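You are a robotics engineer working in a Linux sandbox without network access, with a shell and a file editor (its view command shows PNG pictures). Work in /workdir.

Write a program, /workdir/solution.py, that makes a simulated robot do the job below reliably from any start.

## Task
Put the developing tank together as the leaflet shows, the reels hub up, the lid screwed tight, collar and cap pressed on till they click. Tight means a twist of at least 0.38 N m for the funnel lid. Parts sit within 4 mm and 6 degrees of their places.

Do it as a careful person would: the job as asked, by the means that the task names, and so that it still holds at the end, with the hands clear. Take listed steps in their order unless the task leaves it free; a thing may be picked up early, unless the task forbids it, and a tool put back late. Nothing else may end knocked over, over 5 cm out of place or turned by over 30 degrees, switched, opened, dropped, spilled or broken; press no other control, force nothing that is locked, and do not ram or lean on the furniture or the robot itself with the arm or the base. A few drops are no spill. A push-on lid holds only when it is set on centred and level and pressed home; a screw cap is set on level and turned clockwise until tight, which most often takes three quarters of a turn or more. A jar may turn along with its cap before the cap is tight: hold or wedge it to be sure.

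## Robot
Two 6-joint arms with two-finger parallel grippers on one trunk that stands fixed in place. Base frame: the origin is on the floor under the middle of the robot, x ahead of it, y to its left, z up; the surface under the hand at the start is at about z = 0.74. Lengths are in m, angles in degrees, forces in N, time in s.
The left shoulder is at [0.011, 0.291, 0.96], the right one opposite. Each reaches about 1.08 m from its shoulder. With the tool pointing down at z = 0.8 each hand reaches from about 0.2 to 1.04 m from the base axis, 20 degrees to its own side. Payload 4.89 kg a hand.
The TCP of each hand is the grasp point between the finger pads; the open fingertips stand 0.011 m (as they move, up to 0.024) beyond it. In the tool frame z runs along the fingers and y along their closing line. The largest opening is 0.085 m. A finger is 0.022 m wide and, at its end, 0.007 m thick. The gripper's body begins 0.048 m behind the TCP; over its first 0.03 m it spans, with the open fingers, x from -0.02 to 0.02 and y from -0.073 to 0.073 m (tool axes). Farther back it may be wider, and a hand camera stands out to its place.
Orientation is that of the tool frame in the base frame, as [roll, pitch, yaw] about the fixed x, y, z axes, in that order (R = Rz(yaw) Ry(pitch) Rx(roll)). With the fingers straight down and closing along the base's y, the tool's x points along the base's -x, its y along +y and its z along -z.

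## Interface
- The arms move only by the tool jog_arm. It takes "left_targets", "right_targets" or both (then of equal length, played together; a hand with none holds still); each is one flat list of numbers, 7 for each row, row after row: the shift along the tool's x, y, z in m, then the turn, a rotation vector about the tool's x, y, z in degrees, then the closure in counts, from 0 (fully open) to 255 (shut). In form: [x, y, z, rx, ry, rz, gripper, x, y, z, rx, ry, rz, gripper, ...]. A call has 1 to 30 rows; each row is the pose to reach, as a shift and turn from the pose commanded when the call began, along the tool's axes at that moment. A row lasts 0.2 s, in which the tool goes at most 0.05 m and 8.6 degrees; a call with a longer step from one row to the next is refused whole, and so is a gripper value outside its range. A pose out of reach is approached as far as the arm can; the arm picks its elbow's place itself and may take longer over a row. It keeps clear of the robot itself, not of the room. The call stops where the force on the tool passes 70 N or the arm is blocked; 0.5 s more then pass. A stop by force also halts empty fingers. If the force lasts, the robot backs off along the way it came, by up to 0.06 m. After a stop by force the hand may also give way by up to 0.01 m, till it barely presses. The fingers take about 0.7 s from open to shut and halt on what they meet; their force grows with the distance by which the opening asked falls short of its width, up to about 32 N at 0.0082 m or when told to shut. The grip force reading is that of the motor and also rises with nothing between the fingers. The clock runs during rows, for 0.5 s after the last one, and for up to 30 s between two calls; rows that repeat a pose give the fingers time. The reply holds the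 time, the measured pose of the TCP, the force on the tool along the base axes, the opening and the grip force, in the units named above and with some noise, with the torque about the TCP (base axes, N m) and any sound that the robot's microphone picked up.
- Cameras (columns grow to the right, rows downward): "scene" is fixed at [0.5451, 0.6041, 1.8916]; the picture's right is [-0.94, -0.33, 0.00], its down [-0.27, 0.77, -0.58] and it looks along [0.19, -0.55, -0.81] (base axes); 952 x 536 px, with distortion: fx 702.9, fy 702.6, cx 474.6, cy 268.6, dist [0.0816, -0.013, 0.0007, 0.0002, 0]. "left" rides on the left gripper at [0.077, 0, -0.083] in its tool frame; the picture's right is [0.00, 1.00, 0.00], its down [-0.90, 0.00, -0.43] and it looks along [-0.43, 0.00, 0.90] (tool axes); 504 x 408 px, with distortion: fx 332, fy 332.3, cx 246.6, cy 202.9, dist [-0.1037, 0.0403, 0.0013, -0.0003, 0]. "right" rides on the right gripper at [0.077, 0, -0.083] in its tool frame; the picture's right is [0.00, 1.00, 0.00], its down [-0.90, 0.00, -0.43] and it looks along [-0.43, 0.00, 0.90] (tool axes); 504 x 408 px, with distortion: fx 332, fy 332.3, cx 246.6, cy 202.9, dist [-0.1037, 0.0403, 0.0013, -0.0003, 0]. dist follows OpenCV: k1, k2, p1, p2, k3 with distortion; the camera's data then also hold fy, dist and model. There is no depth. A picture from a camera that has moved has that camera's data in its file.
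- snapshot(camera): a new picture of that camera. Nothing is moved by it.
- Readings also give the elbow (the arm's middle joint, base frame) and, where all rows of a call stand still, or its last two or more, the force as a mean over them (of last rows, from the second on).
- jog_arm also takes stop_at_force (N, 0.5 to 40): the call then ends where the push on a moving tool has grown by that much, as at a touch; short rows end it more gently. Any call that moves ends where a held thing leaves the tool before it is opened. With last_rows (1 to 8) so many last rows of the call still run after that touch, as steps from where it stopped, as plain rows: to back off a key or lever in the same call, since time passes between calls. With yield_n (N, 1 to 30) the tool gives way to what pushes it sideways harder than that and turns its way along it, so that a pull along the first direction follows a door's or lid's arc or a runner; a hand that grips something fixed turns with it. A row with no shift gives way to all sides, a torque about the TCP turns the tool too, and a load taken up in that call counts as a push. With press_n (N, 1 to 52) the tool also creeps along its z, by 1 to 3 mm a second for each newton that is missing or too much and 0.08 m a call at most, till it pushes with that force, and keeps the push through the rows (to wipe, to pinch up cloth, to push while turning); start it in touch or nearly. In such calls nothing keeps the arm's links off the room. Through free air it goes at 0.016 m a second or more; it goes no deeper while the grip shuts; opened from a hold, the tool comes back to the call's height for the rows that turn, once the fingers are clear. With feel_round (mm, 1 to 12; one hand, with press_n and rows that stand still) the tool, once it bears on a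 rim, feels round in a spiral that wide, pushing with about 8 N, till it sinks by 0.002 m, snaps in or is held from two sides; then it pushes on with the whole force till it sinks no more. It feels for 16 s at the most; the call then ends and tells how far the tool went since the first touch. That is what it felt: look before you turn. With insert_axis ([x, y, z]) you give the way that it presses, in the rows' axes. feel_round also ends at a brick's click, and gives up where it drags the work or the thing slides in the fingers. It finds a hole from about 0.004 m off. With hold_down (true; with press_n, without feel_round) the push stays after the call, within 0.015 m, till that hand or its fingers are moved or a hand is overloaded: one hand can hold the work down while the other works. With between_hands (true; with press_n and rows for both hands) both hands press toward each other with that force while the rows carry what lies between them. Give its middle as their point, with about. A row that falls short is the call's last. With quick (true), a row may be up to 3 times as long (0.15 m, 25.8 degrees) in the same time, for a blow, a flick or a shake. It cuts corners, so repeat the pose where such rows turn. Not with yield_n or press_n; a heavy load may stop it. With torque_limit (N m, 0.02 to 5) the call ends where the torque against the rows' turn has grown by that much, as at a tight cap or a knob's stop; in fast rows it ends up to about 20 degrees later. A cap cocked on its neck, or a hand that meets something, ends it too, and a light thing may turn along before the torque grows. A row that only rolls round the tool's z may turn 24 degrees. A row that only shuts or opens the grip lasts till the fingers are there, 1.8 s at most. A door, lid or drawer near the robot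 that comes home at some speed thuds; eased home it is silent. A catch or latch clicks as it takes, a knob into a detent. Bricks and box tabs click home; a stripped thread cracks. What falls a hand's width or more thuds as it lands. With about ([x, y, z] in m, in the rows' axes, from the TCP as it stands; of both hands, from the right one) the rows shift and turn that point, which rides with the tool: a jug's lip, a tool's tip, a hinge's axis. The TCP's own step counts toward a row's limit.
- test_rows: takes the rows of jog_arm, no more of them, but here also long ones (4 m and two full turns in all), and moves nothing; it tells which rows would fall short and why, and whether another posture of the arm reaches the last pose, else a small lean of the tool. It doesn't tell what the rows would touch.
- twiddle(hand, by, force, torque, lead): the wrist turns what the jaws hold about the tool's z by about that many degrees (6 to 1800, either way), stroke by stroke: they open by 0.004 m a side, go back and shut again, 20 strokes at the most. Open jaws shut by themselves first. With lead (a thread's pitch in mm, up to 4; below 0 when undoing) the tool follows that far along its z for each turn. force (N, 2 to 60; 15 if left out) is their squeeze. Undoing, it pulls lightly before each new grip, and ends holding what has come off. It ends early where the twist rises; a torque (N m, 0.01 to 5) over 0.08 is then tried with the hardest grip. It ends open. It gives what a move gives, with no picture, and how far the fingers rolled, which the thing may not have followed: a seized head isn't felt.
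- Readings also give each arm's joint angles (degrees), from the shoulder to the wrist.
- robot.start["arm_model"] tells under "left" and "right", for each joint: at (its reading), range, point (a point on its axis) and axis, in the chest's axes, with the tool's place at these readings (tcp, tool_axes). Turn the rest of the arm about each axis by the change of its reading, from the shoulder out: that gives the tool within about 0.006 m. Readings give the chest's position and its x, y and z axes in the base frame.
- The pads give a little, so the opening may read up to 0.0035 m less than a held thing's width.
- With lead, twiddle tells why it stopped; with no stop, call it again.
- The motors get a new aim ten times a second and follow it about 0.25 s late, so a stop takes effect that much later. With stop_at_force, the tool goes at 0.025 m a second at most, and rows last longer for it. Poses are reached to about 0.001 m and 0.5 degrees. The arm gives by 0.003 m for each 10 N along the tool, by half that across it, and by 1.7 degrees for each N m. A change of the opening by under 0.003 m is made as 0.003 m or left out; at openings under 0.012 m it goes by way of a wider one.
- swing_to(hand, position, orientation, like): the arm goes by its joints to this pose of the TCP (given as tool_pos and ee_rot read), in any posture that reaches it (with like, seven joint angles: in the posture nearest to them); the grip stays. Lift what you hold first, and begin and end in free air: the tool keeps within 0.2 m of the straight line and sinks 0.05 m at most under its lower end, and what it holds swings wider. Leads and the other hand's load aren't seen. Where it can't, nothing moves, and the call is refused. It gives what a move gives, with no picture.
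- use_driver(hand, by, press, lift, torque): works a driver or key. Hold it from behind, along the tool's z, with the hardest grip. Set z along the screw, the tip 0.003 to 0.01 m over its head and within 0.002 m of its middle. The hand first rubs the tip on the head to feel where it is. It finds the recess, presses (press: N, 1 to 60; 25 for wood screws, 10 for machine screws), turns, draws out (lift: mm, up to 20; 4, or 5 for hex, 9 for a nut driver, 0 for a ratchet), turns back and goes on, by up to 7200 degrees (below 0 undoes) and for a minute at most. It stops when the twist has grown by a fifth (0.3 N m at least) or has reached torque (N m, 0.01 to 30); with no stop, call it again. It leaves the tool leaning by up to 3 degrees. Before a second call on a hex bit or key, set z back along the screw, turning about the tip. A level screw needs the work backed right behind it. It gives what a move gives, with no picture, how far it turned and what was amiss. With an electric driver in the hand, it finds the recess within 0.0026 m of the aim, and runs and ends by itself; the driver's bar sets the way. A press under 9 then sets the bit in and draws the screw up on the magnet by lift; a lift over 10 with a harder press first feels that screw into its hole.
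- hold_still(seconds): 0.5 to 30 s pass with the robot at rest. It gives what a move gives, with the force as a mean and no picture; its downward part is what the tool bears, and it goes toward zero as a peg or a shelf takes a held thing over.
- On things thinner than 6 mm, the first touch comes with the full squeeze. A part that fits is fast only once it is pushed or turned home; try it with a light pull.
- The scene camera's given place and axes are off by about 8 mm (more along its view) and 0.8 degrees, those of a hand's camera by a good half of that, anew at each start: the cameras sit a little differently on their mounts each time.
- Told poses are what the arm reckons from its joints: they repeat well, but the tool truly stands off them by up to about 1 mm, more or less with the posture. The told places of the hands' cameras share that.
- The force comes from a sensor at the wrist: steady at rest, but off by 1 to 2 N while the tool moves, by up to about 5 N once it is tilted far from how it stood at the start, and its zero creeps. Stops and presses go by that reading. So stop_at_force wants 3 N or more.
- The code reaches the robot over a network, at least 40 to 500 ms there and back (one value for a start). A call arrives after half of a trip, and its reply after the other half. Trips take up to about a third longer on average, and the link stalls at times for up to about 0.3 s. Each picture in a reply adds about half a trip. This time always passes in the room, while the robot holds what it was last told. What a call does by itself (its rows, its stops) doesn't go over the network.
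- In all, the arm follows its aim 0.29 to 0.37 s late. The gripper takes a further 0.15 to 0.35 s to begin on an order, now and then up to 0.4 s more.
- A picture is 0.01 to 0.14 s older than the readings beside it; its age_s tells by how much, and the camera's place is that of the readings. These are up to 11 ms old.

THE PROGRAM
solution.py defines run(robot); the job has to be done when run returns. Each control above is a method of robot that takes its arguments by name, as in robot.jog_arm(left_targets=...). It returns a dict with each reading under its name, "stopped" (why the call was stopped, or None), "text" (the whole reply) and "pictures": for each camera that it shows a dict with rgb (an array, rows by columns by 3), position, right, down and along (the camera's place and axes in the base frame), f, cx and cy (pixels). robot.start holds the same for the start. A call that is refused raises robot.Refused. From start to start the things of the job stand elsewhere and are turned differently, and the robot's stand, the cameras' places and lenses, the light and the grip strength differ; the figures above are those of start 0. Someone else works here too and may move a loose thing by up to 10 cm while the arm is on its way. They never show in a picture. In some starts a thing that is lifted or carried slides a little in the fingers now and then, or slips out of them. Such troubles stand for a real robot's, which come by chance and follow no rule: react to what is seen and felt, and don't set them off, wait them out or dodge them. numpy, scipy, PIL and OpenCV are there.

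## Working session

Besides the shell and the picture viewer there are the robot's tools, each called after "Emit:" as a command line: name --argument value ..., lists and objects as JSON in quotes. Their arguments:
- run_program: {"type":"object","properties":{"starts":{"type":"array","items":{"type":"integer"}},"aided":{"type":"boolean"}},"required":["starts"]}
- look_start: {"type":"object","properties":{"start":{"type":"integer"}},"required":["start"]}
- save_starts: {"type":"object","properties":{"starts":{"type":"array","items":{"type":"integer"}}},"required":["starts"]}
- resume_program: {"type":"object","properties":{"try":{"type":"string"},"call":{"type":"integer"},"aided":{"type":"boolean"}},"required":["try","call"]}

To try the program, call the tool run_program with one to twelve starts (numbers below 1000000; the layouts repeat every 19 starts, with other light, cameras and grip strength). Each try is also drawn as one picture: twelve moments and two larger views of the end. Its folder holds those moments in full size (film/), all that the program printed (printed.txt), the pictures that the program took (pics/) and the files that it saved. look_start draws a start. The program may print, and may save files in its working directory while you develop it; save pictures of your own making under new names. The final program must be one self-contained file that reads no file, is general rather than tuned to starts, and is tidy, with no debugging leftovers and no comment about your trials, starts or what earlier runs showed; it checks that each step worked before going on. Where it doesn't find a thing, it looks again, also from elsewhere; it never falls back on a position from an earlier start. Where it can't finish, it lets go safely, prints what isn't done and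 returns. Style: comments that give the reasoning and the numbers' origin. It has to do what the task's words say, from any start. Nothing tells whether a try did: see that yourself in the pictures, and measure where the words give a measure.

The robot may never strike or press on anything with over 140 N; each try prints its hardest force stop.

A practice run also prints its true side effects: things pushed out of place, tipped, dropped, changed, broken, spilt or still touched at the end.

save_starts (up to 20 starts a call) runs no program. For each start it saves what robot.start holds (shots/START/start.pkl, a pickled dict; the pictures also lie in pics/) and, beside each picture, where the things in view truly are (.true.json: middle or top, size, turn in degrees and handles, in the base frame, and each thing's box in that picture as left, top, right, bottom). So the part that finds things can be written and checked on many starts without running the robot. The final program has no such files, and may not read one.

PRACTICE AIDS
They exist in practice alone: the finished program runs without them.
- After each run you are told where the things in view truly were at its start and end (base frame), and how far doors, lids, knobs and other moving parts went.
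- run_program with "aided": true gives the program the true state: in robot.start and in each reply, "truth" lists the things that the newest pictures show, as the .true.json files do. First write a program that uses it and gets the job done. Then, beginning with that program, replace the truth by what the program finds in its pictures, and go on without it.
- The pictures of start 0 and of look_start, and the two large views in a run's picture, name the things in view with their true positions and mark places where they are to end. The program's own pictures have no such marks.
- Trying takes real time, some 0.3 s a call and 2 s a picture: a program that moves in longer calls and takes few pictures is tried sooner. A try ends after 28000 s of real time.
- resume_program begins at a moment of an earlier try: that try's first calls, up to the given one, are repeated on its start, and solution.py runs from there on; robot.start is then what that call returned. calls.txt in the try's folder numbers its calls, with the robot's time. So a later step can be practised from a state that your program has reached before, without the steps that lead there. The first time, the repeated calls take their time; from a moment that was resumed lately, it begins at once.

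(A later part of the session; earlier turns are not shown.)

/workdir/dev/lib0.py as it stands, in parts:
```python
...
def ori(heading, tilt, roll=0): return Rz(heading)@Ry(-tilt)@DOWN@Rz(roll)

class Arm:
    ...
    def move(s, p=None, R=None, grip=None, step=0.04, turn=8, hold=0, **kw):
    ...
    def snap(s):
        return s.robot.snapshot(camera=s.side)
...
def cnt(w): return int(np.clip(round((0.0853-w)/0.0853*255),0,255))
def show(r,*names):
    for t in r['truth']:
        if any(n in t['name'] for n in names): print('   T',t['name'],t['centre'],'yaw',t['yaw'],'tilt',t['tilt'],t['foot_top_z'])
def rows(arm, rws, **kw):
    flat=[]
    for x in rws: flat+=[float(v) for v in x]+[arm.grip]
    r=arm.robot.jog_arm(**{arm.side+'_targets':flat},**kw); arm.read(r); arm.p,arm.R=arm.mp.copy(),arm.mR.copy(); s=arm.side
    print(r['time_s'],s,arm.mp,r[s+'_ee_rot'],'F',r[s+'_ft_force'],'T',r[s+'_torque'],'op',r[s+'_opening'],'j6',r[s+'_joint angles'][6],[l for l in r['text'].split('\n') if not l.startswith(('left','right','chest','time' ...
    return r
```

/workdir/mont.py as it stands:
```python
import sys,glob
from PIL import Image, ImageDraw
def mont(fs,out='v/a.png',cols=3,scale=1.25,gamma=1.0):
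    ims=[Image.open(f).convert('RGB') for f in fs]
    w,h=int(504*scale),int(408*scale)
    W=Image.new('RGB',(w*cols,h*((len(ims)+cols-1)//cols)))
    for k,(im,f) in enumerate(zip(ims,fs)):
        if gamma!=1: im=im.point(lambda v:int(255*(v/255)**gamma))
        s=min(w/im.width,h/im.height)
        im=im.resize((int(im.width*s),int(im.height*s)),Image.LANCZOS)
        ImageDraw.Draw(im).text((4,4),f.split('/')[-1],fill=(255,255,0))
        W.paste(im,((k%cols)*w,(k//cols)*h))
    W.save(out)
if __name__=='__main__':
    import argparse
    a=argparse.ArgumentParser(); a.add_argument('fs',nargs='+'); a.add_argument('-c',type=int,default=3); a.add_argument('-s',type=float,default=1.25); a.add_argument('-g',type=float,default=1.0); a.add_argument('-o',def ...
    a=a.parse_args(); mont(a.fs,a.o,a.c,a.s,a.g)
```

Emit:
resume_program --try "006_start8" --call 116 --aided true

```text
start 8: the program ran to its end; ended at 233 s after 35 calls; force stops 0; side effects: dt lid is still touched; picture: runs/007_start8/film.png
truly, at the start (base frame, m): developing tank middle [0.709, -0.057, 0.813], turned -87.0 degrees; centre column middle [0.912, 0.2, 0.807], turned 88.0 degrees; film reel middle [0.859, 0.402, 0.767], turned -164.0 degrees; film reel middle [0.871, 0.075, 0.767], turned 89.0 degrees; stirring rod middle [0.824, -0.223, 0.773], turned -169.0 degrees; reel collar middle [0.803, 0.297, 0.746], turned -38.0 degrees; funnel lid middle [0.912, -0.124, 0.762], turned 15.0 degrees; tank cap middle [0.665, 0.133, 0.748], turned -72.0 degrees; rod holder middle [0.77, -0.29, 0.755], turned -90.0 degrees
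truly, at the end (base frame, m): developing tank middle [0.709, -0.057, 0.813], turned -161.0 degrees; centre column middle [0.708, -0.059, 0.811], turned 15.0 degrees; film reel middle [0.708, -0.058, 0.775], turned 122.0 degrees; film reel middle [0.708, -0.059, 0.829], turned 16.0 degrees; stirring rod middle [0.824, -0.223, 0.773], turned -169.0 degrees; reel collar middle [0.708, -0.059, 0.863], turned -109.0 degrees; funnel lid middle [0.709, -0.057, 0.895], turned 55.0 degrees; tank cap middle [0.665, 0.133, 0.748], turned -72.0 degrees; rod holder middle [0.77, -0.29, 0.755], turned -90.0 degrees
   [('tank', -88.0, 0.74), (' lid', -25.0, 0.875)]
199.2 right [ 0.7094 -0.0573  0.9225] [179.9, 0.0, -59.8] F [-0.8, -1.3, 9.9] T [0.02, 0.2, 0.07] op 0.0477 j6 -101.4 []
      [('tank', -88.0, 0.74), (' lid', -45.0, 0.875)]
201.8 right [ 0.7092 -0.0573  0.9223] [179.9, 0.0, -79.6] F [1.1, -0.2, 9.7] T [0.01, 0.08, 0.07] op 0.0477 j6 -81.6 []
      [('tank', -88.0, 0.74), (' lid', -65.0, 0.874)]
204.4 right [ 0.7094 -0.0573  0.9221] [179.9, 0.0, -99.6] F [-1.3, -1.3, 10.2] T [0.0, 0.11, 0.08] op 0.0477 j6 -61.6 []
      [('tank', -88.0, 0.74), (' lid', -85.0, 0.874)]
206.9 right [ 0.7092 -0.0573  0.9216] [180.0, 0.1, -119.6] F [-0.8, -1.0, 8.4] T [-0.02, 0.07, 0.09] op 0.0477 j6 -41.7 []
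      [('tank', -89.0, 0.74), (' lid', -105.0, 0.874)]
209.5 right [ 0.7092 -0.0573  0.9214] [180.0, 0.1, -139.6] F [-0.5, -1.5, 10.2] T [0.04, 0.15, 0.08] op 0.0477 j6 -21.6 []
      [('tank', -89.0, 0.74), (' lid', -125.0, 0.874)]
212.0 right [ 0.7091 -0.0573  0.9211] [180.0, 0.2, -159.9] F [1.4, 0.1, 9.5] T [-0.01, 0.1, 0.06] op 0.0477 j6 -1.3 []
      [('tank', -89.0, 0.74), (' lid', -145.0, 0.873)]
214.6 right [ 0.709  -0.0577  0.9208] [-180.0, 0.4, -179.7] F [0.9, -0.1, 9.8] T [0.03, 0.08, 0.08] op 0.0477 j6 18.6 []
      [('tank', -89.0, 0.74), (' lid', -165.0, 0.873)]
217.2 right [ 0.709  -0.0576  0.9205] [-180.0, 0.4, 160.2] F [1.1, 0.0, 9.5] T [0.01, 0.1, 0.07] op 0.0477 j6 38.7 []
      [('tank', -89.0, 0.74), (' lid', 175.0, 0.873)]
219.7 right [ 0.7092 -0.0576  0.9203] [179.9, 0.1, 140.2] F [-0.9, -1.4, 9.9] T [0.04, 0.12, 0.07] op 0.0477 j6 58.6 []
      [('tank', -89.0, 0.74), (' lid', 155.0, 0.873)]
222.3 right [ 0.7094 -0.0573  0.92  ] [179.9, 0.1, 120.4] F [-0.5, -1.0, 10.5] T [0.01, 0.15, 0.06] op 0.0477 j6 78.5 []
      [('tank', -89.0, 0.74), (' lid', 135.0, 0.873)]
224.8 right [ 0.7093 -0.0573  0.9199] [179.8, 0.1, 100.4] F [-0.2, -0.9, 10.0] T [0.03, 0.07, 0.17] op 0.0477 j6 98.5 []
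      [('tank', -101.0, 0.74), (' lid', 115.0, 0.872)]
227.4 right [ 0.709  -0.0576  0.9197] [179.8, 0.0, 80.3] F [-0.9, -1.2, 10.0] T [0.0, 0.14, 0.15] op 0.0474 j6 118.5 []
      [('tank', -121.0, 0.74), (' lid', 95.0, 0.872)]
230.0 right [ 0.7093 -0.0573  0.9196] [179.8, -0.2, 60.6] F [0.0, -1.2, 11.3] T [0.08, 0.1, 0.2] op 0.0474 j6 138.2 []
      [('tank', -141.0, 0.74), (' lid', 75.0, 0.872)]
232.5 right [ 0.7093 -0.0575  0.9196] [179.9, -0.2, 40.7] F [-0.1, -1.8, 9.6] T [0.06, 0.08, 0.15] op 0.0474 j6 158.1 []
      [('tank', -161.0, 0.74), (' lid', 55.0, 0.872)]
```

```bash
cd /workdir; d=$(ls -d runs/*|tail -1); echo $d; cut -c1-220 $d/printed.txt | head -16; tail -2 $d/calls.txt
```

```text
runs/007_start8
187.3 right -> [ 0.7089 -0.0579  0.9231] got [ 0.709  -0.0579  0.9231] [180.0, 0.0, 179.9] F [-0.1, -0.1, 0.8] T [0.02, -0.04, -0.01] op 0.0595 0.1 el 71.5  
189.9 right [ 0.7091 -0.0579  0.923 ] [179.9, 0.1, 0.3] F [0.1, -0.3, 0.5] T [0.03, 0.0, 0.0] op 0.0595 j6 -161.5 []
192.0 right -> [ 0.7091 -0.0579  0.923 ] got [ 0.709  -0.0577  0.9232] [179.9, 0.1, 0.2] F [0.3, -0.3, 0.9] T [0.02, 0.0, -0.01] op 0.0477 32.5 el 71.3  
194.2 right [ 0.709  -0.0576  0.9229] [179.9, 0.0, -19.8] F [-1.2, -1.2, 8.3] T [0.02, 0.06, 0.09] op 0.0477 j6 -141.4 []
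      [('tank', -88.0, 0.74), (' lid', -5.0, 0.875)]
196.7 right [ 0.7091 -0.0575  0.9227] [179.9, 0.0, -39.6] F [-1.2, -1.0, 10.4] T [-0.02, 0.15, 0.07] op 0.0477 j6 -121.6 []
      [('tank', -88.0, 0.74), (' lid', -25.0, 0.875)]
199.2 right [ 0.7094 -0.0573  0.9225] [179.9, 0.0, -59.8] F [-0.8, -1.3, 9.9] T [0.02, 0.2, 0.07] op 0.0477 j6 -101.4 []
      [('tank', -88.0, 0.74), (' lid', -45.0, 0.875)]
201.8 right [ 0.7092 -0.0573  0.9223] [179.9, 0.0, -79.6] F [1.1, -0.2, 9.7] T [0.01, 0.08, 0.07] op 0.0477 j6 -81.6 []
      [('tank', -88.0, 0.74), (' lid', -65.0, 0.874)]
204.4 right [ 0.7094 -0.0573  0.9221] [179.9, 0.0, -99.6] F [-1.3, -1.3, 10.2] T [0.0, 0.11, 0.08] op 0.0477 j6 -61.6 []
      [('tank', -88.0, 0.74), (' lid', -85.0, 0.874)]
206.9 right [ 0.7092 -0.0573  0.9216] [180.0, 0.1, -119.6] F [-0.8, -1.0, 8.4] T [-0.02, 0.07, 0.09] op 0.0477 j6 -41.7 []
      [('tank', -89.0, 0.74), (' lid', -105.0, 0.874)]
209.5 right [ 0.7092 -0.0573  0.9214] [180.0, 0.1, -139.6] F [-0.5, -1.5, 10.2] T [0.04, 0.15, 0.08] op 0.0477 j6 -21.6 []
150 232.5 s jog_arm
151 232.8 s snapshot
```

```bash
cd /workdir; sed -n 136,144p runs/007_start8/calls.txt; cat > dev/e7.py <<'EOF'
def run(robot):
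    L,Rr = Arm(robot,'left'),Arm(robot,'right')
    k=np.array([.709,-.0575]); yaw=91
    u=np.array([np.cos(np.radians(yaw)),np.sin(np.radians(yaw))])
    R=ori(yaw+180,55)
    p=np.r_[k+u*0.082,0.828]
    L.move([.6,.3,1.0],grip=cnt(.035))
    L.move(p-R[:,2]*0.15,R)
    L.snap()
    L.move(p-R[:,2]*0.06,R); L.snap()
    L.move(p,R,step=0.004,stop_at_force=5); L.snap()
    L.move(grip=255); show(L.snap(),'tank')
    robot.snapshot(camera='scene')
    Rr.move(grip=cnt(.06))
    rows(Rr,[[0,0,0,0,0,-20*i] for i in range(1,10)])
    Rr.move(grip=255)
    for i in range(22):
        r=rows(Rr,[[0,0,0,0,0,a] for a in (2,4,4,4)],press_n=6); lt=r['left_torque'],r['left_ft_force']
        r=Rr.snap(); print('     ',lt,[(t['name'][-4:],t['yaw'],t['foot_top_z'][0]) for t in r['truth'] if t['name'] in ('funnel lid','developing tank')])
EOF
cat dev/lib0.py dev/e7.py > solution.py
```

```text
136 214.6 s jog_arm
137 214.9 s snapshot
138 217.2 s jog_arm
139 217.5 s snapshot
140 219.7 s jog_arm
141 220.1 s snapshot
142 222.3 s jog_arm
143 222.6 s snapshot
144 224.8 s jog_arm
```

Emit:
resume_program --try "007_start8" --call 142 --aided true

```text
start 8: the program ran to its end; ended at 291 s after 57 calls; force stops 0; side effects: dt tank is still touched; dt lid is still touched; picture: runs/008_start8/film.png
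truly, at the start (base frame, m): developing tank middle [0.709, -0.057, 0.813], turned -87.0 degrees; centre column middle [0.912, 0.2, 0.807], turned 88.0 degrees; film reel middle [0.859, 0.402, 0.767], turned -164.0 degrees; film reel middle [0.871, 0.075, 0.767], turned 89.0 degrees; stirring rod middle [0.824, -0.223, 0.773], turned -169.0 degrees; reel collar middle [0.803, 0.297, 0.746], turned -38.0 degrees; funnel lid middle [0.912, -0.124, 0.762], turned 15.0 degrees; tank cap middle [0.665, 0.133, 0.748], turned -72.0 degrees; rod holder middle [0.77, -0.29, 0.755], turned -90.0 degrees
truly, at the end (base frame, m): developing tank middle [0.707, -0.057, 0.813], turned -91.0 degrees; centre column middle [0.708, -0.058, 0.811], turned 85.0 degrees; film reel middle [0.709, -0.058, 0.829], turned 86.0 degrees; stirring rod middle [0.824, -0.223, 0.773], turned -169.0 degrees; reel collar middle [0.709, -0.058, 0.863], turned -39.0 degrees; funnel lid middle [0.708, -0.057, 0.894], turned 102.0 degrees; tank cap middle [0.665, 0.133, 0.748], turned -72.0 degrees; rod holder middle [0.77, -0.29, 0.755], turned -90.0 degrees; tank leaflet middle [1.144, 0.103, 0.873], turned -81.0 degrees
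, 0.6] op 0.0477 j6 -58.5 []
      ([-0.22, -0.17, -0.4], [3.4, 1.3, 3.5]) [('tank', -91.0, 0.74), (' lid', 102.0, 0.872)]
269.2 right [ 0.708  -0.0572  0.9143] [179.9, -0.1, -106.8] F [-4.0, -0.5, 6.0] T [0.13, 0.17, 0.49] op 0.048 j6 -54.4 []
      ([-0.19, -0.15, -0.33], [2.8, 1.0, 3.4]) [('tank', -91.0, 0.74), (' lid', 102.0, 0.872)]
271.4 right [ 0.7082 -0.0573  0.9139] [179.8, 0.0, -111.4] F [-3.8, -0.4, 5.0] T [0.08, 0.02, 0.41] op 0.048 j6 -49.9 []
      ([-0.2, -0.18, -0.22], [2.3, 0.1, 3.4]) [('tank', -91.0, 0.74), (' lid', 102.0, 0.872)]
273.5 right [ 0.708  -0.0572  0.9136] [179.7, 0.0, -115.1] F [-1.7, -1.5, 6.6] T [0.08, 0.01, 0.41] op 0.0477 j6 -46.2 []
      ([-0.2, -0.2, -0.22], [1.8, 0.6, 3.7]) [('tank', -91.0, 0.74), (' lid', 102.0, 0.872)]
275.6 right [ 0.7077 -0.0574  0.9135] [-180.0, 0.0, -118.9] F [-4.1, -2.8, 7.2] T [0.02, 0.0, 0.61] op 0.0477 j6 -42.3 []
      ([-0.24, -0.15, -0.37], [3.3, 1.4, 3.3]) [('tank', -91.0, 0.74), (' lid', 102.0, 0.872)]
277.8 right [ 0.7079 -0.0569  0.9132] [-179.9, 0.1, -123.0] F [-2.3, 0.9, 6.8] T [0.08, 0.03, 0.45] op 0.0477 j6 -38.2 []
      ([-0.16, -0.22, -0.28], [2.1, 0.6, 3.7]) [('tank', -91.0, 0.74), (' lid', 102.0, 0.872)]
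279.9 right [ 0.7079 -0.0574  0.9129] [179.9, 0.1, -126.6] F [-4.9, -1.0, 7.6] T [0.15, 0.09, 0.68] op 0.0477 j6 -34.6 []
      ([-0.17, -0.18, -0.34], [3.2, 0.6, 3.1]) [('tank', -91.0, 0.74), (' lid', 102.0, 0.872)]
282.1 right [ 0.7077 -0.0577  0.9128] [179.7, 0.1, -130.8] F [-4.8, -1.5, 5.4] T [0.11, 0.05, 0.68] op 0.0477 j6 -30.5 []
      ([-0.18, -0.15, -0.36], [3.9, 1.0, 3.7]) [('tank', -91.0, 0.74), (' lid', 102.0, 0.872)]
284.2 right [ 0.708  -0.057   0.9122] [179.9, 0.0, -134.9] F [-2.1, 0.8, 6.6] T [0.08, 0.02, 0.57] op 0.048 j6 -26.3 []
      ([-0.14, -0.26, -0.28], [2.3, 0.5, 3.8]) [('tank', -91.0, 0.74), (' lid', 102.0, 0.872)]
286.4 right [ 0.708  -0.0571  0.9118] [179.8, 0.1, -139.2] F [-2.3, 0.3, 6.6] T [0.1, 0.02, 0.5] op 0.048 j6 -22.1 []
      ([-0.13, -0.19, -0.27], [2.7, 0.1, 3.8]) [('tank', -91.0, 0.74), (' lid', 102.0, 0.872)]
288.5 right [ 0.7084 -0.057   0.9117] [180.0, 0.1, -143.0] F [-2.0, 1.1, 6.9] T [0.03, 0.02, 0.52] op 0.0477 j6 -18.1 []
      ([-0.19, -0.25, -0.17], [1.6, 0.3, 3.9]) [('tank', -91.0, 0.74), (' lid', 102.0, 0.872)]
290.6 right [ 0.7082 -0.0573  0.9115] [-180.0, 0.1, -146.7] F [-3.8, 0.2, 4.8] T [0.04, -0.02, 0.47] op 0.0477 j6 -14.5 []
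      ([-0.16, -0.19, -0.22], [2.1, 0.3, 3.8]) [('tank', -91.0, 0.74), (' lid', 102.0, 0.872)]
```

```bash
cd /workdir; d=$(ls -d runs/*|tail -1); echo $d; cut -c1-200 $d/printed.txt | head -34; tail -2 $d/calls.txt; python3 mont.py $(ls $d/pics/*left.png | tail -n 4) $(ls $d/pics/*scene.png | tail -n 1) -c 5 -s 0.8 -g 0.7
```

```text
runs/008_start8
223.8 left -> [0.6 0.3 1. ] got [0.5999 0.2992 0.9999] [-179.8, -0.3, -180.0] F [-0.2, 0.2, 0.0] T [-0.05, -0.05, 0.01] op 0.0352 0.1 el 100.9  
227.3 left -> [0.7054 0.1473 0.914 ] got [0.7052 0.1473 0.9143] [179.9, 55.2, 90.9] F [-0.4, 0.1, 1.3] T [0.07, -0.07, 0.02] op 0.0352 0.0 el 96.9  
229.3 left -> [0.7067 0.0736 0.8624] got [0.7068 0.0735 0.8627] [-179.9, 55.2, 91.2] F [-0.4, 0.5, 0.8] T [0.0, -0.06, 0.05] op 0.0352 0.0 el 95.9  
233.6 left -> [0.7076 0.0245 0.828 ] got [0.7074 0.0239 0.8279] [-179.9, 55.2, 91.2] F [-0.1, 0.7, 0.8] T [-0.02, -0.04, -0.01] op 0.0352 0.1 el 93.3  
235.8 left -> [0.7076 0.0245 0.828 ] got [0.7074 0.0242 0.8283] [-180.0, 55.2, 91.1] F [-0.9, 1.2, 1.0] T [0.05, -0.1, -0.14] op 0.008 32.6 el 93.3  
   T developing tank [0.709, -0.057, 0.813] yaw -89.0 tilt 0 [0.74, 0.886]
   T tank cap [0.665, 0.133, 0.748] yaw -72.0 tilt 0 [0.74, 0.755]
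   T tank leaflet [1.144, 0.103, 0.873] yaw -81.0 tilt 0 [0.74, 1.005]
238.6 right -> [ 0.7093 -0.0576  0.9201] got [ 0.7092 -0.0575  0.9202] [179.9, 0.1, 120.2] F [-0.1, -0.6, 0.8] T [0.1, 0.0, -0.01] op 0.0595 0.1 el 71.7  
241.3 right [ 0.7089 -0.0576  0.9156] [180.0, 0.2, -59.7] F [0.2, 0.0, 0.1] T [-0.01, 0.02, -0.01] op 0.0595 j6 -101.6 []
243.7 right -> [ 0.7089 -0.0576  0.9156] got [ 0.7093 -0.0574  0.9158] [-179.9, 0.2, -59.8] F [0.8, 0.0, 2.1] T [0.02, 0.04, -0.02] op 0.0474 33.3 el 72.0  
245.4 right [ 0.7093 -0.0574  0.9158] [-180.0, 0.2, -63.7] F [-0.6, -1.0, 6.3] T [0.08, 0.07, 0.1] op 0.0474 j6 -97.6 []
      ([0.0, -0.08, -0.17], [0.1, 0.8, 1.1]) [('tank', -89.0, 0.74), (' lid', 131.0, 0.873)]
247.5 right [ 0.7093 -0.0573  0.9157] [180.0, 0.2, -67.5] F [0.1, -0.8, 4.7] T [0.05, 0.08, 0.2] op 0.0474 j6 -93.7 []
      ([0.01, -0.12, -0.01], [0.1, 0.8, 1.7]) [('tank', -89.0, 0.74), (' lid', 127.0, 0.873)]
249.7 right [ 0.7092 -0.0573  0.9157] [180.0, 0.2, -71.1] F [-1.0, -0.9, 6.7] T [0.03, 0.05, 0.28] op 0.0474 j6 -90.1 []
      ([0.0, -0.09, -0.11], [1.4, 0.8, 1.2]) [('tank', -89.0, 0.74), (' lid', 124.0, 0.872)]
251.9 right [ 0.7091 -0.0573  0.9156] [-180.0, 0.2, -75.2] F [-1.0, -1.3, 6.8] T [0.04, 0.05, 0.38] op 0.0474 j6 -86.1 []
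      ([-0.03, -0.07, -0.21], [2.6, 1.1, 0.8]) [('tank', -89.0, 0.74), (' lid', 120.0, 0.872)]
254.0 right [ 0.7088 -0.0572  0.9156] [180.0, 0.2, -78.9] F [-1.6, -1.2, 6.8] T [0.04, 0.03, 0.48] op 0.0474 j6 -82.3 []
      ([0.02, -0.12, -0.21], [2.7, 1.0, 1.1]) [('tank', -90.0, 0.74), (' lid', 116.0, 0.872)]
256.1 right [ 0.7085 -0.0573  0.9156] [180.0, 0.2, -82.8] F [-2.1, 0.8, 5.9] T [0.07, 0.02, 0.57] op 0.0474 j6 -78.5 []
      ([-0.01, -0.15, -0.26], [3.0, 1.2, 0.9]) [('tank', -90.0, 0.74), (' lid', 112.0, 0.872)]
258.3 right [ 0.708  -0.0574  0.9151] [180.0, 0.2, -86.7] F [-1.9, 1.0, 7.0] T [0.05, 0.03, 0.66] op 0.0474 j6 -74.6 []
      ([-0.01, -0.21, -0.28], [2.0, 0.4, 3.6]) [('tank', -90.0, 0.74), (' lid', 108.0, 0.872)]
260.5 right [ 0.708  -0.0575  0.9151] [180.0, 0.2, -90.4] F [-1.6, 1.1, 4.9] T [0.04, 0.03, 0.67] op 0.0474 j6 -70.9 []
      ([-0.21, -0.16, -0.35], [2.4, 0.6, 4.0]) [('tank', -91.0, 0.74), (' lid', 104.0, 0.872)]
262.6 right [ 0.7079 -0.0578  0.915 ] [179.8, 0.1, -94.4] F [-3.0, -2.9, 5.2] T [0.15, 0.14, 0.74] op 0.0477 j6 -66.8 []
      ([-0.25, -0.18, -0.43], [3.3, 1.2, 3.5]) [('tank', -91.0, 0.74), (' lid', 102.0, 0.872)]
264.8 right [ 0.7077 -0.0574  0.9146] [179.9, 0.2, -98.5] F [-1.8, -0.7, 4.9] T [0.17, 0.06, 0.72] op 0.0477 j6 -62.8 []
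      ([-0.19, -0.19, -0.43], [3.1, 0.6, 3.4]) [('tank', -91.0, 0.74), (' lid', 102.0, 0.872)]
266.9 right [ 0.7077 -0.0578  0.9146] [179.9, -0.2, -102.6] F [-3.6, -2.7, 5.6] T [0.09, 0.13, 0.6] op 0.0477 j6 -58.5 []
      ([-0.22, -0.17, -0.4], [3.4, 1.3, 3.5]) [('tank', -91.0, 0.74), (' lid', 102.0, 0.872)]
269.2 right [ 0.708  -0.0572  0.9143] [179.9, -0.1, -106.8] F [-4.0, -0.5, 6.0] T [0.13, 0.17, 0.49] op 0.048 j6 -54.4 []
198 290.6 s jog_arm
199 290.9 s snapshot
```

View /workdir/v/a.png

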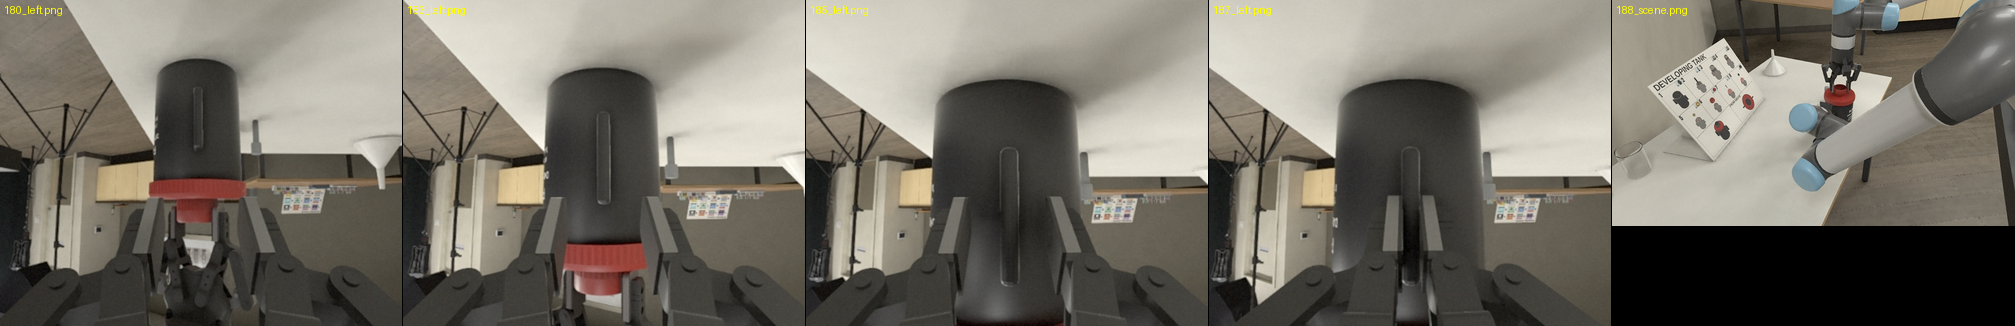

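```bash
cd /workdir; cat > dev/e8.py <<'EOF'
def run(robot):
    L,Rr = Arm(robot,'left'),Arm(robot,'right')
    V=ori(0,0); k=[.709,-.0575]
    rows(Rr,[[0,0,-0.003,0,0,0]]*2)
    Rr.move(grip=cnt(.06))
    rows(Rr,[[0,0,0,0,0,-20*i] for i in range(1,10)])
    Rr.move(grip=255)
    rows(Rr,[[0,0,0,0,0,0]]*8,press_n=45)
    for i in range(16):
        r=rows(Rr,[[0,0,0,0,0,a] for a in (2.5,5,5,5)],press_n=45)
        r=Rr.snap(); print('     ',[(t['name'][-4:],t['yaw'],t['foot_top_z'][0]) for t in r['truth'] if t['name'] in ('funnel lid','developing tank')])
    rows(Rr,[[0,0,-0.005,0,0,-1]]*2)
    rows(Rr,[[0,0,-0.005,0,0,0]]*2)
    rows(Rr,[[0,0,-0.004,0,0,0]]*2)
EOF
cat dev/lib0.py dev/e8.py > solution.py
```

```text
(no output)
```

Emit:
resume_program --try "007_start8" --call 140 --aided true

```text
start 8: the program ran to its end; ended at 269 s after 40 calls; force stops 0; side effects: dt lid is still touched; picture: runs/009_start8/film.png
truly, at the start (base frame, m): developing tank middle [0.709, -0.057, 0.813], turned -87.0 degrees; centre column middle [0.912, 0.2, 0.807], turned 88.0 degrees; film reel middle [0.859, 0.402, 0.767], turned -164.0 degrees; film reel middle [0.871, 0.075, 0.767], turned 89.0 degrees; stirring rod middle [0.824, -0.223, 0.773], turned -169.0 degrees; reel collar middle [0.803, 0.297, 0.746], turned -38.0 degrees; funnel lid middle [0.912, -0.124, 0.762], turned 15.0 degrees; tank cap middle [0.665, 0.133, 0.748], turned -72.0 degrees; rod holder middle [0.77, -0.29, 0.755], turned -90.0 degrees
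truly, at the end (base frame, m): developing tank middle [0.711, -0.057, 0.813], turned -119.0 degrees; centre column middle [0.711, -0.058, 0.811], turned 57.0 degrees; film reel middle [0.712, -0.058, 0.829], turned 58.0 degrees; stirring rod middle [0.824, -0.223, 0.773], turned -169.0 degrees; reel collar middle [0.711, -0.058, 0.863], turned -68.0 degrees; funnel lid middle [0.711, -0.057, 0.894], turned 74.0 degrees; tank cap middle [0.665, 0.133, 0.748], turned -72.0 degrees
ight [ 0.7103 -0.057   0.9111] [-179.9, -0.1, -64.4] F [-2.2, -1.4, 45.6] T [-0.12, 0.66, 0.17] op 0.0467 j6 -96.8 []
      [('tank', -89.0, 0.74), (' lid', 128.0, 0.872)]
242.6 right [ 0.7104 -0.057   0.911 ] [-179.9, -0.1, -69.3] F [-1.9, -1.6, 45.4] T [-0.12, 0.7, 0.29] op 0.0467 j6 -91.9 []
      [('tank', -90.0, 0.74), (' lid', 123.0, 0.872)]
244.7 right [ 0.7104 -0.057   0.911 ] [-179.9, -0.1, -74.1] F [-1.5, -1.2, 43.8] T [-0.15, 0.68, 0.41] op 0.0467 j6 -87.1 []
      [('tank', -90.0, 0.74), (' lid', 118.0, 0.872)]
246.9 right [ 0.7105 -0.0569  0.9109] [-179.9, 0.0, -79.1] F [-1.7, -1.4, 45.9] T [-0.17, 0.7, 0.49] op 0.0467 j6 -82.1 []
      [('tank', -90.0, 0.74), (' lid', 113.0, 0.872)]
249.0 right [ 0.7106 -0.0569  0.9109] [-179.9, 0.0, -83.8] F [-1.9, -1.6, 45.3] T [-0.14, 0.67, 0.59] op 0.0467 j6 -77.4 []
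      [('tank', -91.0, 0.74), (' lid', 109.0, 0.872)]
251.2 right [ 0.7107 -0.0569  0.9108] [-179.9, 0.1, -88.7] F [-1.8, -1.9, 45.0] T [-0.13, 0.65, 0.6] op 0.0467 j6 -72.5 []
      [('tank', -91.0, 0.74), (' lid', 104.0, 0.872)]
253.3 right [ 0.7109 -0.0568  0.9109] [-179.9, 0.2, -93.7] F [-1.7, -2.7, 45.3] T [-0.05, 0.62, 0.64] op 0.0467 j6 -67.6 []
      [('tank', -94.0, 0.74), (' lid', 99.0, 0.872)]
255.5 right [ 0.7113 -0.0571  0.9109] [-179.9, 0.2, -98.7] F [-1.5, -2.0, 45.4] T [-0.17, 0.68, 0.65] op 0.0467 j6 -62.6 []
      [('tank', -99.0, 0.74), (' lid', 94.0, 0.872)]
257.7 right [ 0.7108 -0.057   0.9109] [-179.9, 0.3, -103.4] F [-1.4, -1.9, 45.1] T [-0.06, 0.7, 0.66] op 0.0467 j6 -57.9 []
      [('tank', -103.0, 0.74), (' lid', 89.0, 0.872)]
259.8 right [ 0.7112 -0.057   0.9109] [-179.8, 0.3, -108.5] F [0.5, -0.9, 44.6] T [-0.13, 0.65, 0.59] op 0.0467 j6 -52.8 []
      [('tank', -108.0, 0.74), (' lid', 84.0, 0.872)]
262.0 right [ 0.7112 -0.0569  0.9109] [-179.9, 0.2, -113.7] F [-1.8, -4.1, 47.0] T [-0.06, 0.49, 0.61] op 0.0474 j6 -47.5 []
      [('tank', -113.0, 0.74), (' lid', 79.0, 0.872)]
264.2 right [ 0.7111 -0.057   0.9109] [-179.9, 0.3, -118.9] F [0.2, -1.3, 44.5] T [-0.09, 0.63, 0.58] op 0.0474 j6 -42.4 []
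      [('tank', -119.0, 0.74), (' lid', 74.0, 0.872)]
266.0 right [ 0.7112 -0.057   0.9109] [-179.9, 0.3, -119.2] F [0.9, -0.4, 34.6] T [0.05, 0.31, -0.01] op 0.0474 j6 -42.1 []
267.3 right [ 0.7111 -0.057   0.911 ] [-179.9, 0.3, -119.2] F [3.3, -0.1, 24.2] T [-0.04, 0.02, -0.02] op 0.0474 j6 -42.1 []
268.6 right [ 0.7112 -0.057   0.911 ] [-179.9, 0.3, -119.2] F [1.1, 0.1, 19.6] T [0.05, 0.11, -0.01] op 0.0474 j6 -42.1 []
```

```bash
cd /workdir; d=$(ls -d runs/*|tail -1); echo $d; cut -c1-170 $d/printed.txt | head -16; tail -2 $d/calls.txt
```

```text
runs/009_start8
221.1 right [ 0.7093 -0.0576  0.9204] [179.9, 0.1, 140.1] F [-0.1, -1.0, 4.5] T [0.05, 0.03, 0.03] op 0.0477 j6 58.7 []
222.6 right -> [ 0.7093 -0.0576  0.9204] got [ 0.7093 -0.0575  0.9185] [179.9, 0.1, 140.1] F [0.3, -0.4, 0.3] T [0.05, 0.04, 0.0] op 0.0595 0.0 el 71.8  
225.3 right [ 0.7092 -0.0575  0.9181] [-179.9, 0.2, -39.8] F [0.4, -0.6, -0.1] T [0.08, 0.05, -0.01] op 0.0595 j6 -121.4 []
227.6 right -> [ 0.7092 -0.0575  0.9181] got [ 0.7092 -0.0574  0.9185] [-179.8, 0.2, -40.0] F [0.2, -0.7, 0.3] T [0.09, 0.01, -0.01] op 0.0474 32.5 el 71.8  
230.1 right [ 0.7098 -0.0571  0.9113] [-179.9, -0.2, -40.1] F [-6.0, -2.3, 45.5] T [-0.32, 0.48, -0.05] op 0.0467 j6 -121.1 []
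231.8 right [ 0.71   -0.0571  0.9112] [-179.9, -0.3, -44.7] F [-5.5, -2.3, 43.8] T [-0.33, 0.49, 0.07] op 0.0467 j6 -116.5 []
      [('tank', -89.0, 0.74), (' lid', 148.0, 0.873)]
234.0 right [ 0.7101 -0.057   0.9111] [-179.9, -0.2, -49.5] F [-4.8, -2.6, 45.5] T [-0.13, 0.69, 0.07] op 0.0467 j6 -111.6 []
      [('tank', -89.0, 0.74), (' lid', 143.0, 0.873)]
236.2 right [ 0.7102 -0.057   0.9111] [-179.9, -0.2, -54.5] F [-2.4, -1.5, 45.0] T [-0.13, 0.66, 0.09] op 0.0467 j6 -106.6 []
      [('tank', -89.0, 0.74), (' lid', 138.0, 0.872)]
238.3 right [ 0.7103 -0.057   0.9111] [-179.9, -0.2, -59.7] F [-4.5, -2.9, 43.7] T [-0.06, 0.65, 0.08] op 0.0467 j6 -101.5 []
      [('tank', -89.0, 0.74), (' lid', 133.0, 0.872)]
240.5 right [ 0.7103 -0.057   0.9111] [-179.9, -0.1, -64.4] F [-2.2, -1.4, 45.6] T [-0.12, 0.66, 0.17] op 0.0467 j6 -96.8 []
      [('tank', -89.0, 0.74), (' lid', 128.0, 0.872)]
242.6 right [ 0.7104 -0.057   0.911 ] [-179.9, -0.1, -69.3] F [-1.9, -1.6, 45.4] T [-0.12, 0.7, 0.29] op 0.0467 j6 -91.9 []
179 267.3 s jog_arm
180 268.6 s jog_arm
```

```bash
cd /workdir; cat > dev/e9.py <<'EOF'
def run(robot):
    L,Rr = Arm(robot,'left'),Arm(robot,'right')
    V=ori(0,0); k=[.7112,-.057]
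    rows(Rr,[[0,0,-0.005,0,0,0]]*2)
    Rr.move(grip=cnt(.06))
    Rr.move([k[0],k[1],.97]); Rr.move(R=V,turn=8); Rr.snap()
    c=[.824,-.223]
    Rr.move([c[0],c[1],.97],V,grip=cnt(.045))
    Rr.move([c[0],c[1],.85],V);Rr.snap()
    Rr.move([c[0],c[1],.817],V,hold=1)
    Rr.move(grip=255)
    Rr.move([c[0],c[1],1.0],V); show(Rr.snap(),'rod')
    Rr.move([k[0],k[1],1.0],V,hold=1); show(Rr.snap(),'rod')
    Rr.move([k[0],k[1],.89],V,step=.004,stop_at_force=4); show(Rr.snap(),'rod')
    Rr.move(Rr.p+[0,0,.002])
    Rr.move(grip=cnt(.024)); show(Rr.snap(),'stirr')
    Rr.move([k[0],k[1],.98],V); show(Rr.snap(),'stirr')
    c=[.665,.133]
    Rr.move([c[0],c[1],.98],V,grip=0)
    Rr.move([c[0],c[1],.81],V);Rr.snap()
    Rr.move([c[0],c[1],.765],V,grip=cnt(.075),hold=1)
    Rr.move(grip=255)
    Rr.move([c[0],c[1],.96],V); show(Rr.snap(),'cap')
    Rr.move([k[0],k[1],.96],V,hold=1); show(Rr.snap(),'cap')
    Rr.move([k[0],k[1],.91],V,step=.003,stop_at_force=4); show(Rr.snap(),'cap')
    for f in (8,14,20,26,32):
        rows(Rr,[[0,0,0,0,0,0]]*8,press_n=f); show(Rr.snap(),'cap')
    rows(Rr,[[0,0,-0.010,0,0,0]]*2)
    Rr.move(grip=cnt(.075))
    Rr.move([k[0],k[1],.98],V); show(Rr.snap(),'cap','stirr','lid')
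    Rr.move([k[0],k[1],.925],V)
    Rr.move(grip=255)
    Rr.move([k[0]+.03,k[1]+.15,.925],V,step=.01)
    Rr.move(grip=cnt(.075))
    Rr.move(Rr.p+[0,0,.08]); show(Rr.snap(),'cap','stirr','lid')
EOF
cat dev/lib0.py dev/e9.py > solution.py
```

```text
(no output)
```

Emit:
resume_program --try "009_start8" --call 180 --aided true

```text
start 8: the program ran to its end; ended at 347 s after 52 calls; force stops 0; side effects: none; picture: runs/010_start8/film.png
truly, at the start (base frame, m): developing tank middle [0.709, -0.057, 0.813], turned -87.0 degrees; centre column middle [0.912, 0.2, 0.807], turned 88.0 degrees; film reel middle [0.859, 0.402, 0.767], turned -164.0 degrees; film reel middle [0.871, 0.075, 0.767], turned 89.0 degrees; stirring rod middle [0.824, -0.223, 0.773], turned -169.0 degrees; reel collar middle [0.803, 0.297, 0.746], turned -38.0 degrees; funnel lid middle [0.912, -0.124, 0.762], turned 15.0 degrees; tank cap middle [0.665, 0.133, 0.748], turned -72.0 degrees; rod holder middle [0.77, -0.29, 0.755], turned -90.0 degrees
truly, at the end (base frame, m): developing tank middle [0.742, 0.093, 0.813], turned -119.0 degrees; funnel lid middle [0.742, 0.093, 0.894], turned 74.0 degrees; tank cap middle [0.742, 0.093, 0.912], turned -72.0 degrees; tank leaflet middle [1.144, 0.103, 0.873], turned -81.0 degrees
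2, -0.057, 0.913] yaw -72.0 tilt 0 [0.906, 0.921]
318.4 right [ 0.7107 -0.0569  0.9302] [-179.9, 0.1, -179.8] F [-0.9, -1.0, 7.7] T [0.08, 0.09, 0.02] op 0.056 j6 18.7 []
   T tank cap [0.712, -0.057, 0.913] yaw -72.0 tilt 0 [0.905, 0.921]
321.3 right [ 0.7105 -0.0567  0.9293] [-179.9, 0.2, -179.8] F [-2.7, -1.8, 13.7] T [0.1, 0.11, 0.0] op 0.056 j6 18.7 ['heard: snap']
   T tank cap [0.712, -0.057, 0.912] yaw -72.0 tilt 0 [0.904, 0.92]
324.2 right [ 0.7114 -0.0567  0.9276] [-180.0, 0.4, -179.7] F [-3.1, -2.4, 17.7] T [0.09, 0.07, 0.07] op 0.0557 j6 18.6 []
   T tank cap [0.712, -0.056, 0.912] yaw -72.0 tilt 0 [0.904, 0.92]
327.2 right [ 0.7116 -0.0568  0.9182] [-180.0, 0.5, -179.7] F [-1.1, -1.7, 20.1] T [0.14, 0.01, 0.09] op 0.0557 j6 18.5 []
   T tank cap [0.712, -0.056, 0.912] yaw -72.0 tilt 0 [0.904, 0.92]
330.2 right [ 0.7123 -0.0565  0.9095] [-180.0, 0.5, -179.7] F [-1.1, -1.6, 31.9] T [0.11, 0.14, 0.08] op 0.0557 j6 18.5 []
   T tank cap [0.712, -0.056, 0.912] yaw -72.0 tilt 0 [0.904, 0.92]
331.9 right [ 0.7121 -0.0565  0.9097] [-180.0, 0.5, -179.7] F [2.3, 0.6, 12.4] T [0.16, -0.01, 0.06] op 0.0557 j6 18.6 []
334.0 right -> [ 0.7121 -0.0565  0.9097] got [ 0.7122 -0.0566  0.9098] [-180.0, 0.4, -179.8] F [0.0, -1.1, 0.4] T [0.16, -0.01, 0.01] op 0.0752 0.1 el 72.1  
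335.3 right -> [ 0.7112 -0.057   0.98  ] got [ 0.7103 -0.0574  0.9727] [-179.7, -0.2, 179.8] F [0.0, -0.6, -0.3] T [0.08, 0.01, -0.01] op 0.0752 0.0 el 66.6  
   T funnel lid [0.712, -0.056, 0.894] yaw 74.0 tilt 0 [0.872, 0.916]
   T tank cap [0.712, -0.056, 0.912] yaw -72.0 tilt 0 [0.904, 0.92]
337.2 right -> [ 0.7112 -0.057   0.925 ] got [ 0.7114 -0.0567  0.9255] [179.8, -0.4, 179.7] F [0.0, -0.4, 0.3] T [0.07, -0.01, -0.01] op 0.0752 0.1 el 70.3  
339.5 right -> [ 0.7112 -0.057   0.925 ] got [ 0.7115 -0.0568  0.9256] [179.8, -0.4, 179.9] F [0.1, -0.7, 0.5] T [0.1, 0.02, -0.01] op 0.0557 32.9 el 70.4  
343.6 right -> [0.7412 0.093  0.925 ] got [0.7413 0.0928 0.9257] [179.8, -0.4, 179.9] F [0.0, -2.1, 0.4] T [0.09, -0.06, -0.02] op 0.0557 32.9 el 38.4  
345.1 right -> [0.7412 0.093  0.925 ] got [0.7412 0.0929 0.9257] [179.8, -0.4, 179.9] F [0.0, -1.0, 0.0] T [0.13, -0.02, -0.01] op 0.0749 0.1 el 38.4  
346.7 right -> [0.7412 0.093  1.005 ] got [0.7419 0.0931 1.0058] [179.8, -0.3, 179.9] F [0.1, -0.7, -0.2] T [0.11, -0.01, -0.02] op 0.0749 0.0 el 25.4  
   T funnel lid [0.742, 0.093, 0.894] yaw 74.0 tilt 0 [0.872, 0.916]
   T tank cap [0.742, 0.093, 0.912] yaw -72.0 tilt 0 [0.904, 0.92]
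```

```bash
cd /workdir; d=$(ls -d runs/*|tail -1); echo $d; cut -c1-190 $d/printed.txt | grep -v holder | head -36 | tail -28; python3 mont.py $(ls $d/pics/*right.png | tail -n 18 | sed -n '1,11p;17p') -c 6 -s 0.66 -g 0.7
```

```text
runs/010_start8
285.3 right -> [ 0.824 -0.223  1.   ] got [ 0.8251 -0.2228  0.9995] [-180.0, -0.2, -179.8] F [0.1, -0.8, -0.4] T [0.11, 0.0, -0.03] op 0.0189 33.3 el 51.6  
   T stirring rod [0.824, -0.223, 0.956] yaw -168.0 tilt 1 [0.922, 0.989]
288.1 right -> [ 0.7112 -0.057   1.    ] got [ 0.7117 -0.0567  1.0002] [-180.0, -0.2, -179.8] F [-0.1, -0.8, 0.3] T [0.12, -0.01, -0.01] op 0.0189 33.0 el 63.6  
   T stirring rod [0.71, -0.057, 0.956] yaw -168.0 tilt 1 [0.923, 0.989]
293.2 right -> [ 0.7112 -0.057   0.89  ] got [ 0.7119 -0.0568  0.9338] [-180.0, -0.2, -179.8] F [-0.1, -0.8, 1.4] T [0.11, -0.01, -0.01] op 0.0189 33.2 el 69.8 stopped in row 19 (right hand)
   T stirring rod [0.71, -0.057, 0.889] yaw -169.0 tilt 1 [0.856, 0.923]
294.7 right -> [ 0.7119 -0.0568  0.9358] got [ 0.7118 -0.0569  0.9357] [-180.0, -0.1, -179.8] F [0.0, -0.2, 0.3] T [0.02, -0.01, -0.01] op 0.0189 32.5 el 69.6  
297.1 right -> [ 0.7119 -0.0568  0.9358] got [ 0.7117 -0.0569  0.9353] [-180.0, -0.2, -179.8] F [0.0, -0.5, -0.4] T [0.06, 0.04, -0.02] op 0.023 0.0 el 69.6  
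   T stirring rod [0.71, -0.057, 0.878] yaw -171.0 tilt 0 [0.845, 0.911]
298.8 right -> [ 0.7112 -0.057   0.98  ] got [ 0.7112 -0.057   0.9794] [-180.0, -0.1, -179.8] F [0.3, -0.6, -0.3] T [0.09, 0.04, -0.01] op 0.0237 0.0 el 65.9  
   T stirring rod [0.71, -0.057, 0.878] yaw -171.0 tilt 0 [0.845, 0.911]
301.2 right -> [0.665 0.133 0.98 ] got [0.6642 0.1328 0.9784] [-179.8, -0.2, -179.9] F [0.5, -1.2, 0.3] T [0.17, 0.06, 0.0] op 0.0851 0.1 el 44.7  
303.1 right -> [0.665 0.133 0.81 ] got [0.6643 0.1326 0.81  ] [-180.0, -0.2, -179.8] F [0.3, -0.7, 0.3] T [0.11, 0.04, -0.01] op 0.0851 0.1 el 58.0  
305.1 right -> [0.665 0.133 0.765] got [0.6641 0.1324 0.7645] [-180.0, -0.2, -179.8] F [0.1, -0.9, 0.7] T [0.13, 0.02, -0.01] op 0.0752 0.1 el 59.4  
307.2 right -> [0.665 0.133 0.765] got [0.6641 0.1324 0.7648] [-180.0, -0.2, -179.8] F [0.2, -0.7, 0.8] T [0.1, 0.02, 0.01] op 0.056 32.4 el 59.4  
309.1 right -> [0.665 0.133 0.96 ] got [0.6638 0.1324 0.9595] [-180.0, -0.2, -179.8] F [0.5, -0.8, -0.4] T [0.12, 0.06, -0.03] op 0.056 32.5 el 47.4  
   T tank cap [0.665, 0.132, 0.942] yaw -72.0 tilt 0 [0.935, 0.95]
311.6 right -> [ 0.7112 -0.057   0.96  ] got [ 0.7109 -0.0573  0.9596] [-179.8, 0.0, -179.9] F [0.3, -0.5, -0.3] T [0.06, 0.05, -0.02] op 0.056 32.6 el 67.9  
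   T tank cap [0.712, -0.057, 0.943] yaw -72.0 tilt 0 [0.935, 0.95]
315.4 right -> [ 0.7112 -0.057   0.91  ] got [ 0.7106 -0.057   0.9305] [-179.9, 0.0, -179.8] F [-0.1, -0.7, 1.2] T [0.11, 0.01, -0.01] op 0.056 33.0 el 70.4 stopped in row 12 (right hand): t
   T tank cap [0.712, -0.057, 0.913] yaw -72.0 tilt 0 [0.906, 0.921]
318.4 right [ 0.7107 -0.0569  0.9302] [-179.9, 0.1, -179.8] F [-0.9, -1.0, 7.7] T [0.08, 0.09, 0.02] op 0.056 j6 18.7 []
   T tank cap [0.712, -0.057, 0.913] yaw -72.0 tilt 0 [0.905, 0.921]
321.3 right [ 0.7105 -0.0567  0.9293] [-179.9, 0.2, -179.8] F [-2.7, -1.8, 13.7] T [0.1, 0.11, 0.0] op 0.056 j6 18.7 ['heard: snap']
   T tank cap [0.712, -0.057, 0.912] yaw -72.0 tilt 0 [0.904, 0.92]
324.2 right [ 0.7114 -0.0567  0.9276] [-180.0, 0.4, -179.7] F [-3.1, -2.4, 17.7] T [0.09, 0.07, 0.07] op 0.0557 j6 18.6 []
   T tank cap [0.712, -0.056, 0.912] yaw -72.0 tilt 0 [0.904, 0.92]
327.2 right [ 0.7116 -0.0568  0.9182] [-180.0, 0.5, -179.7] F [-1.1, -1.7, 20.1] T [0.14, 0.01, 0.09] op 0.0557 j6 18.5 []
```

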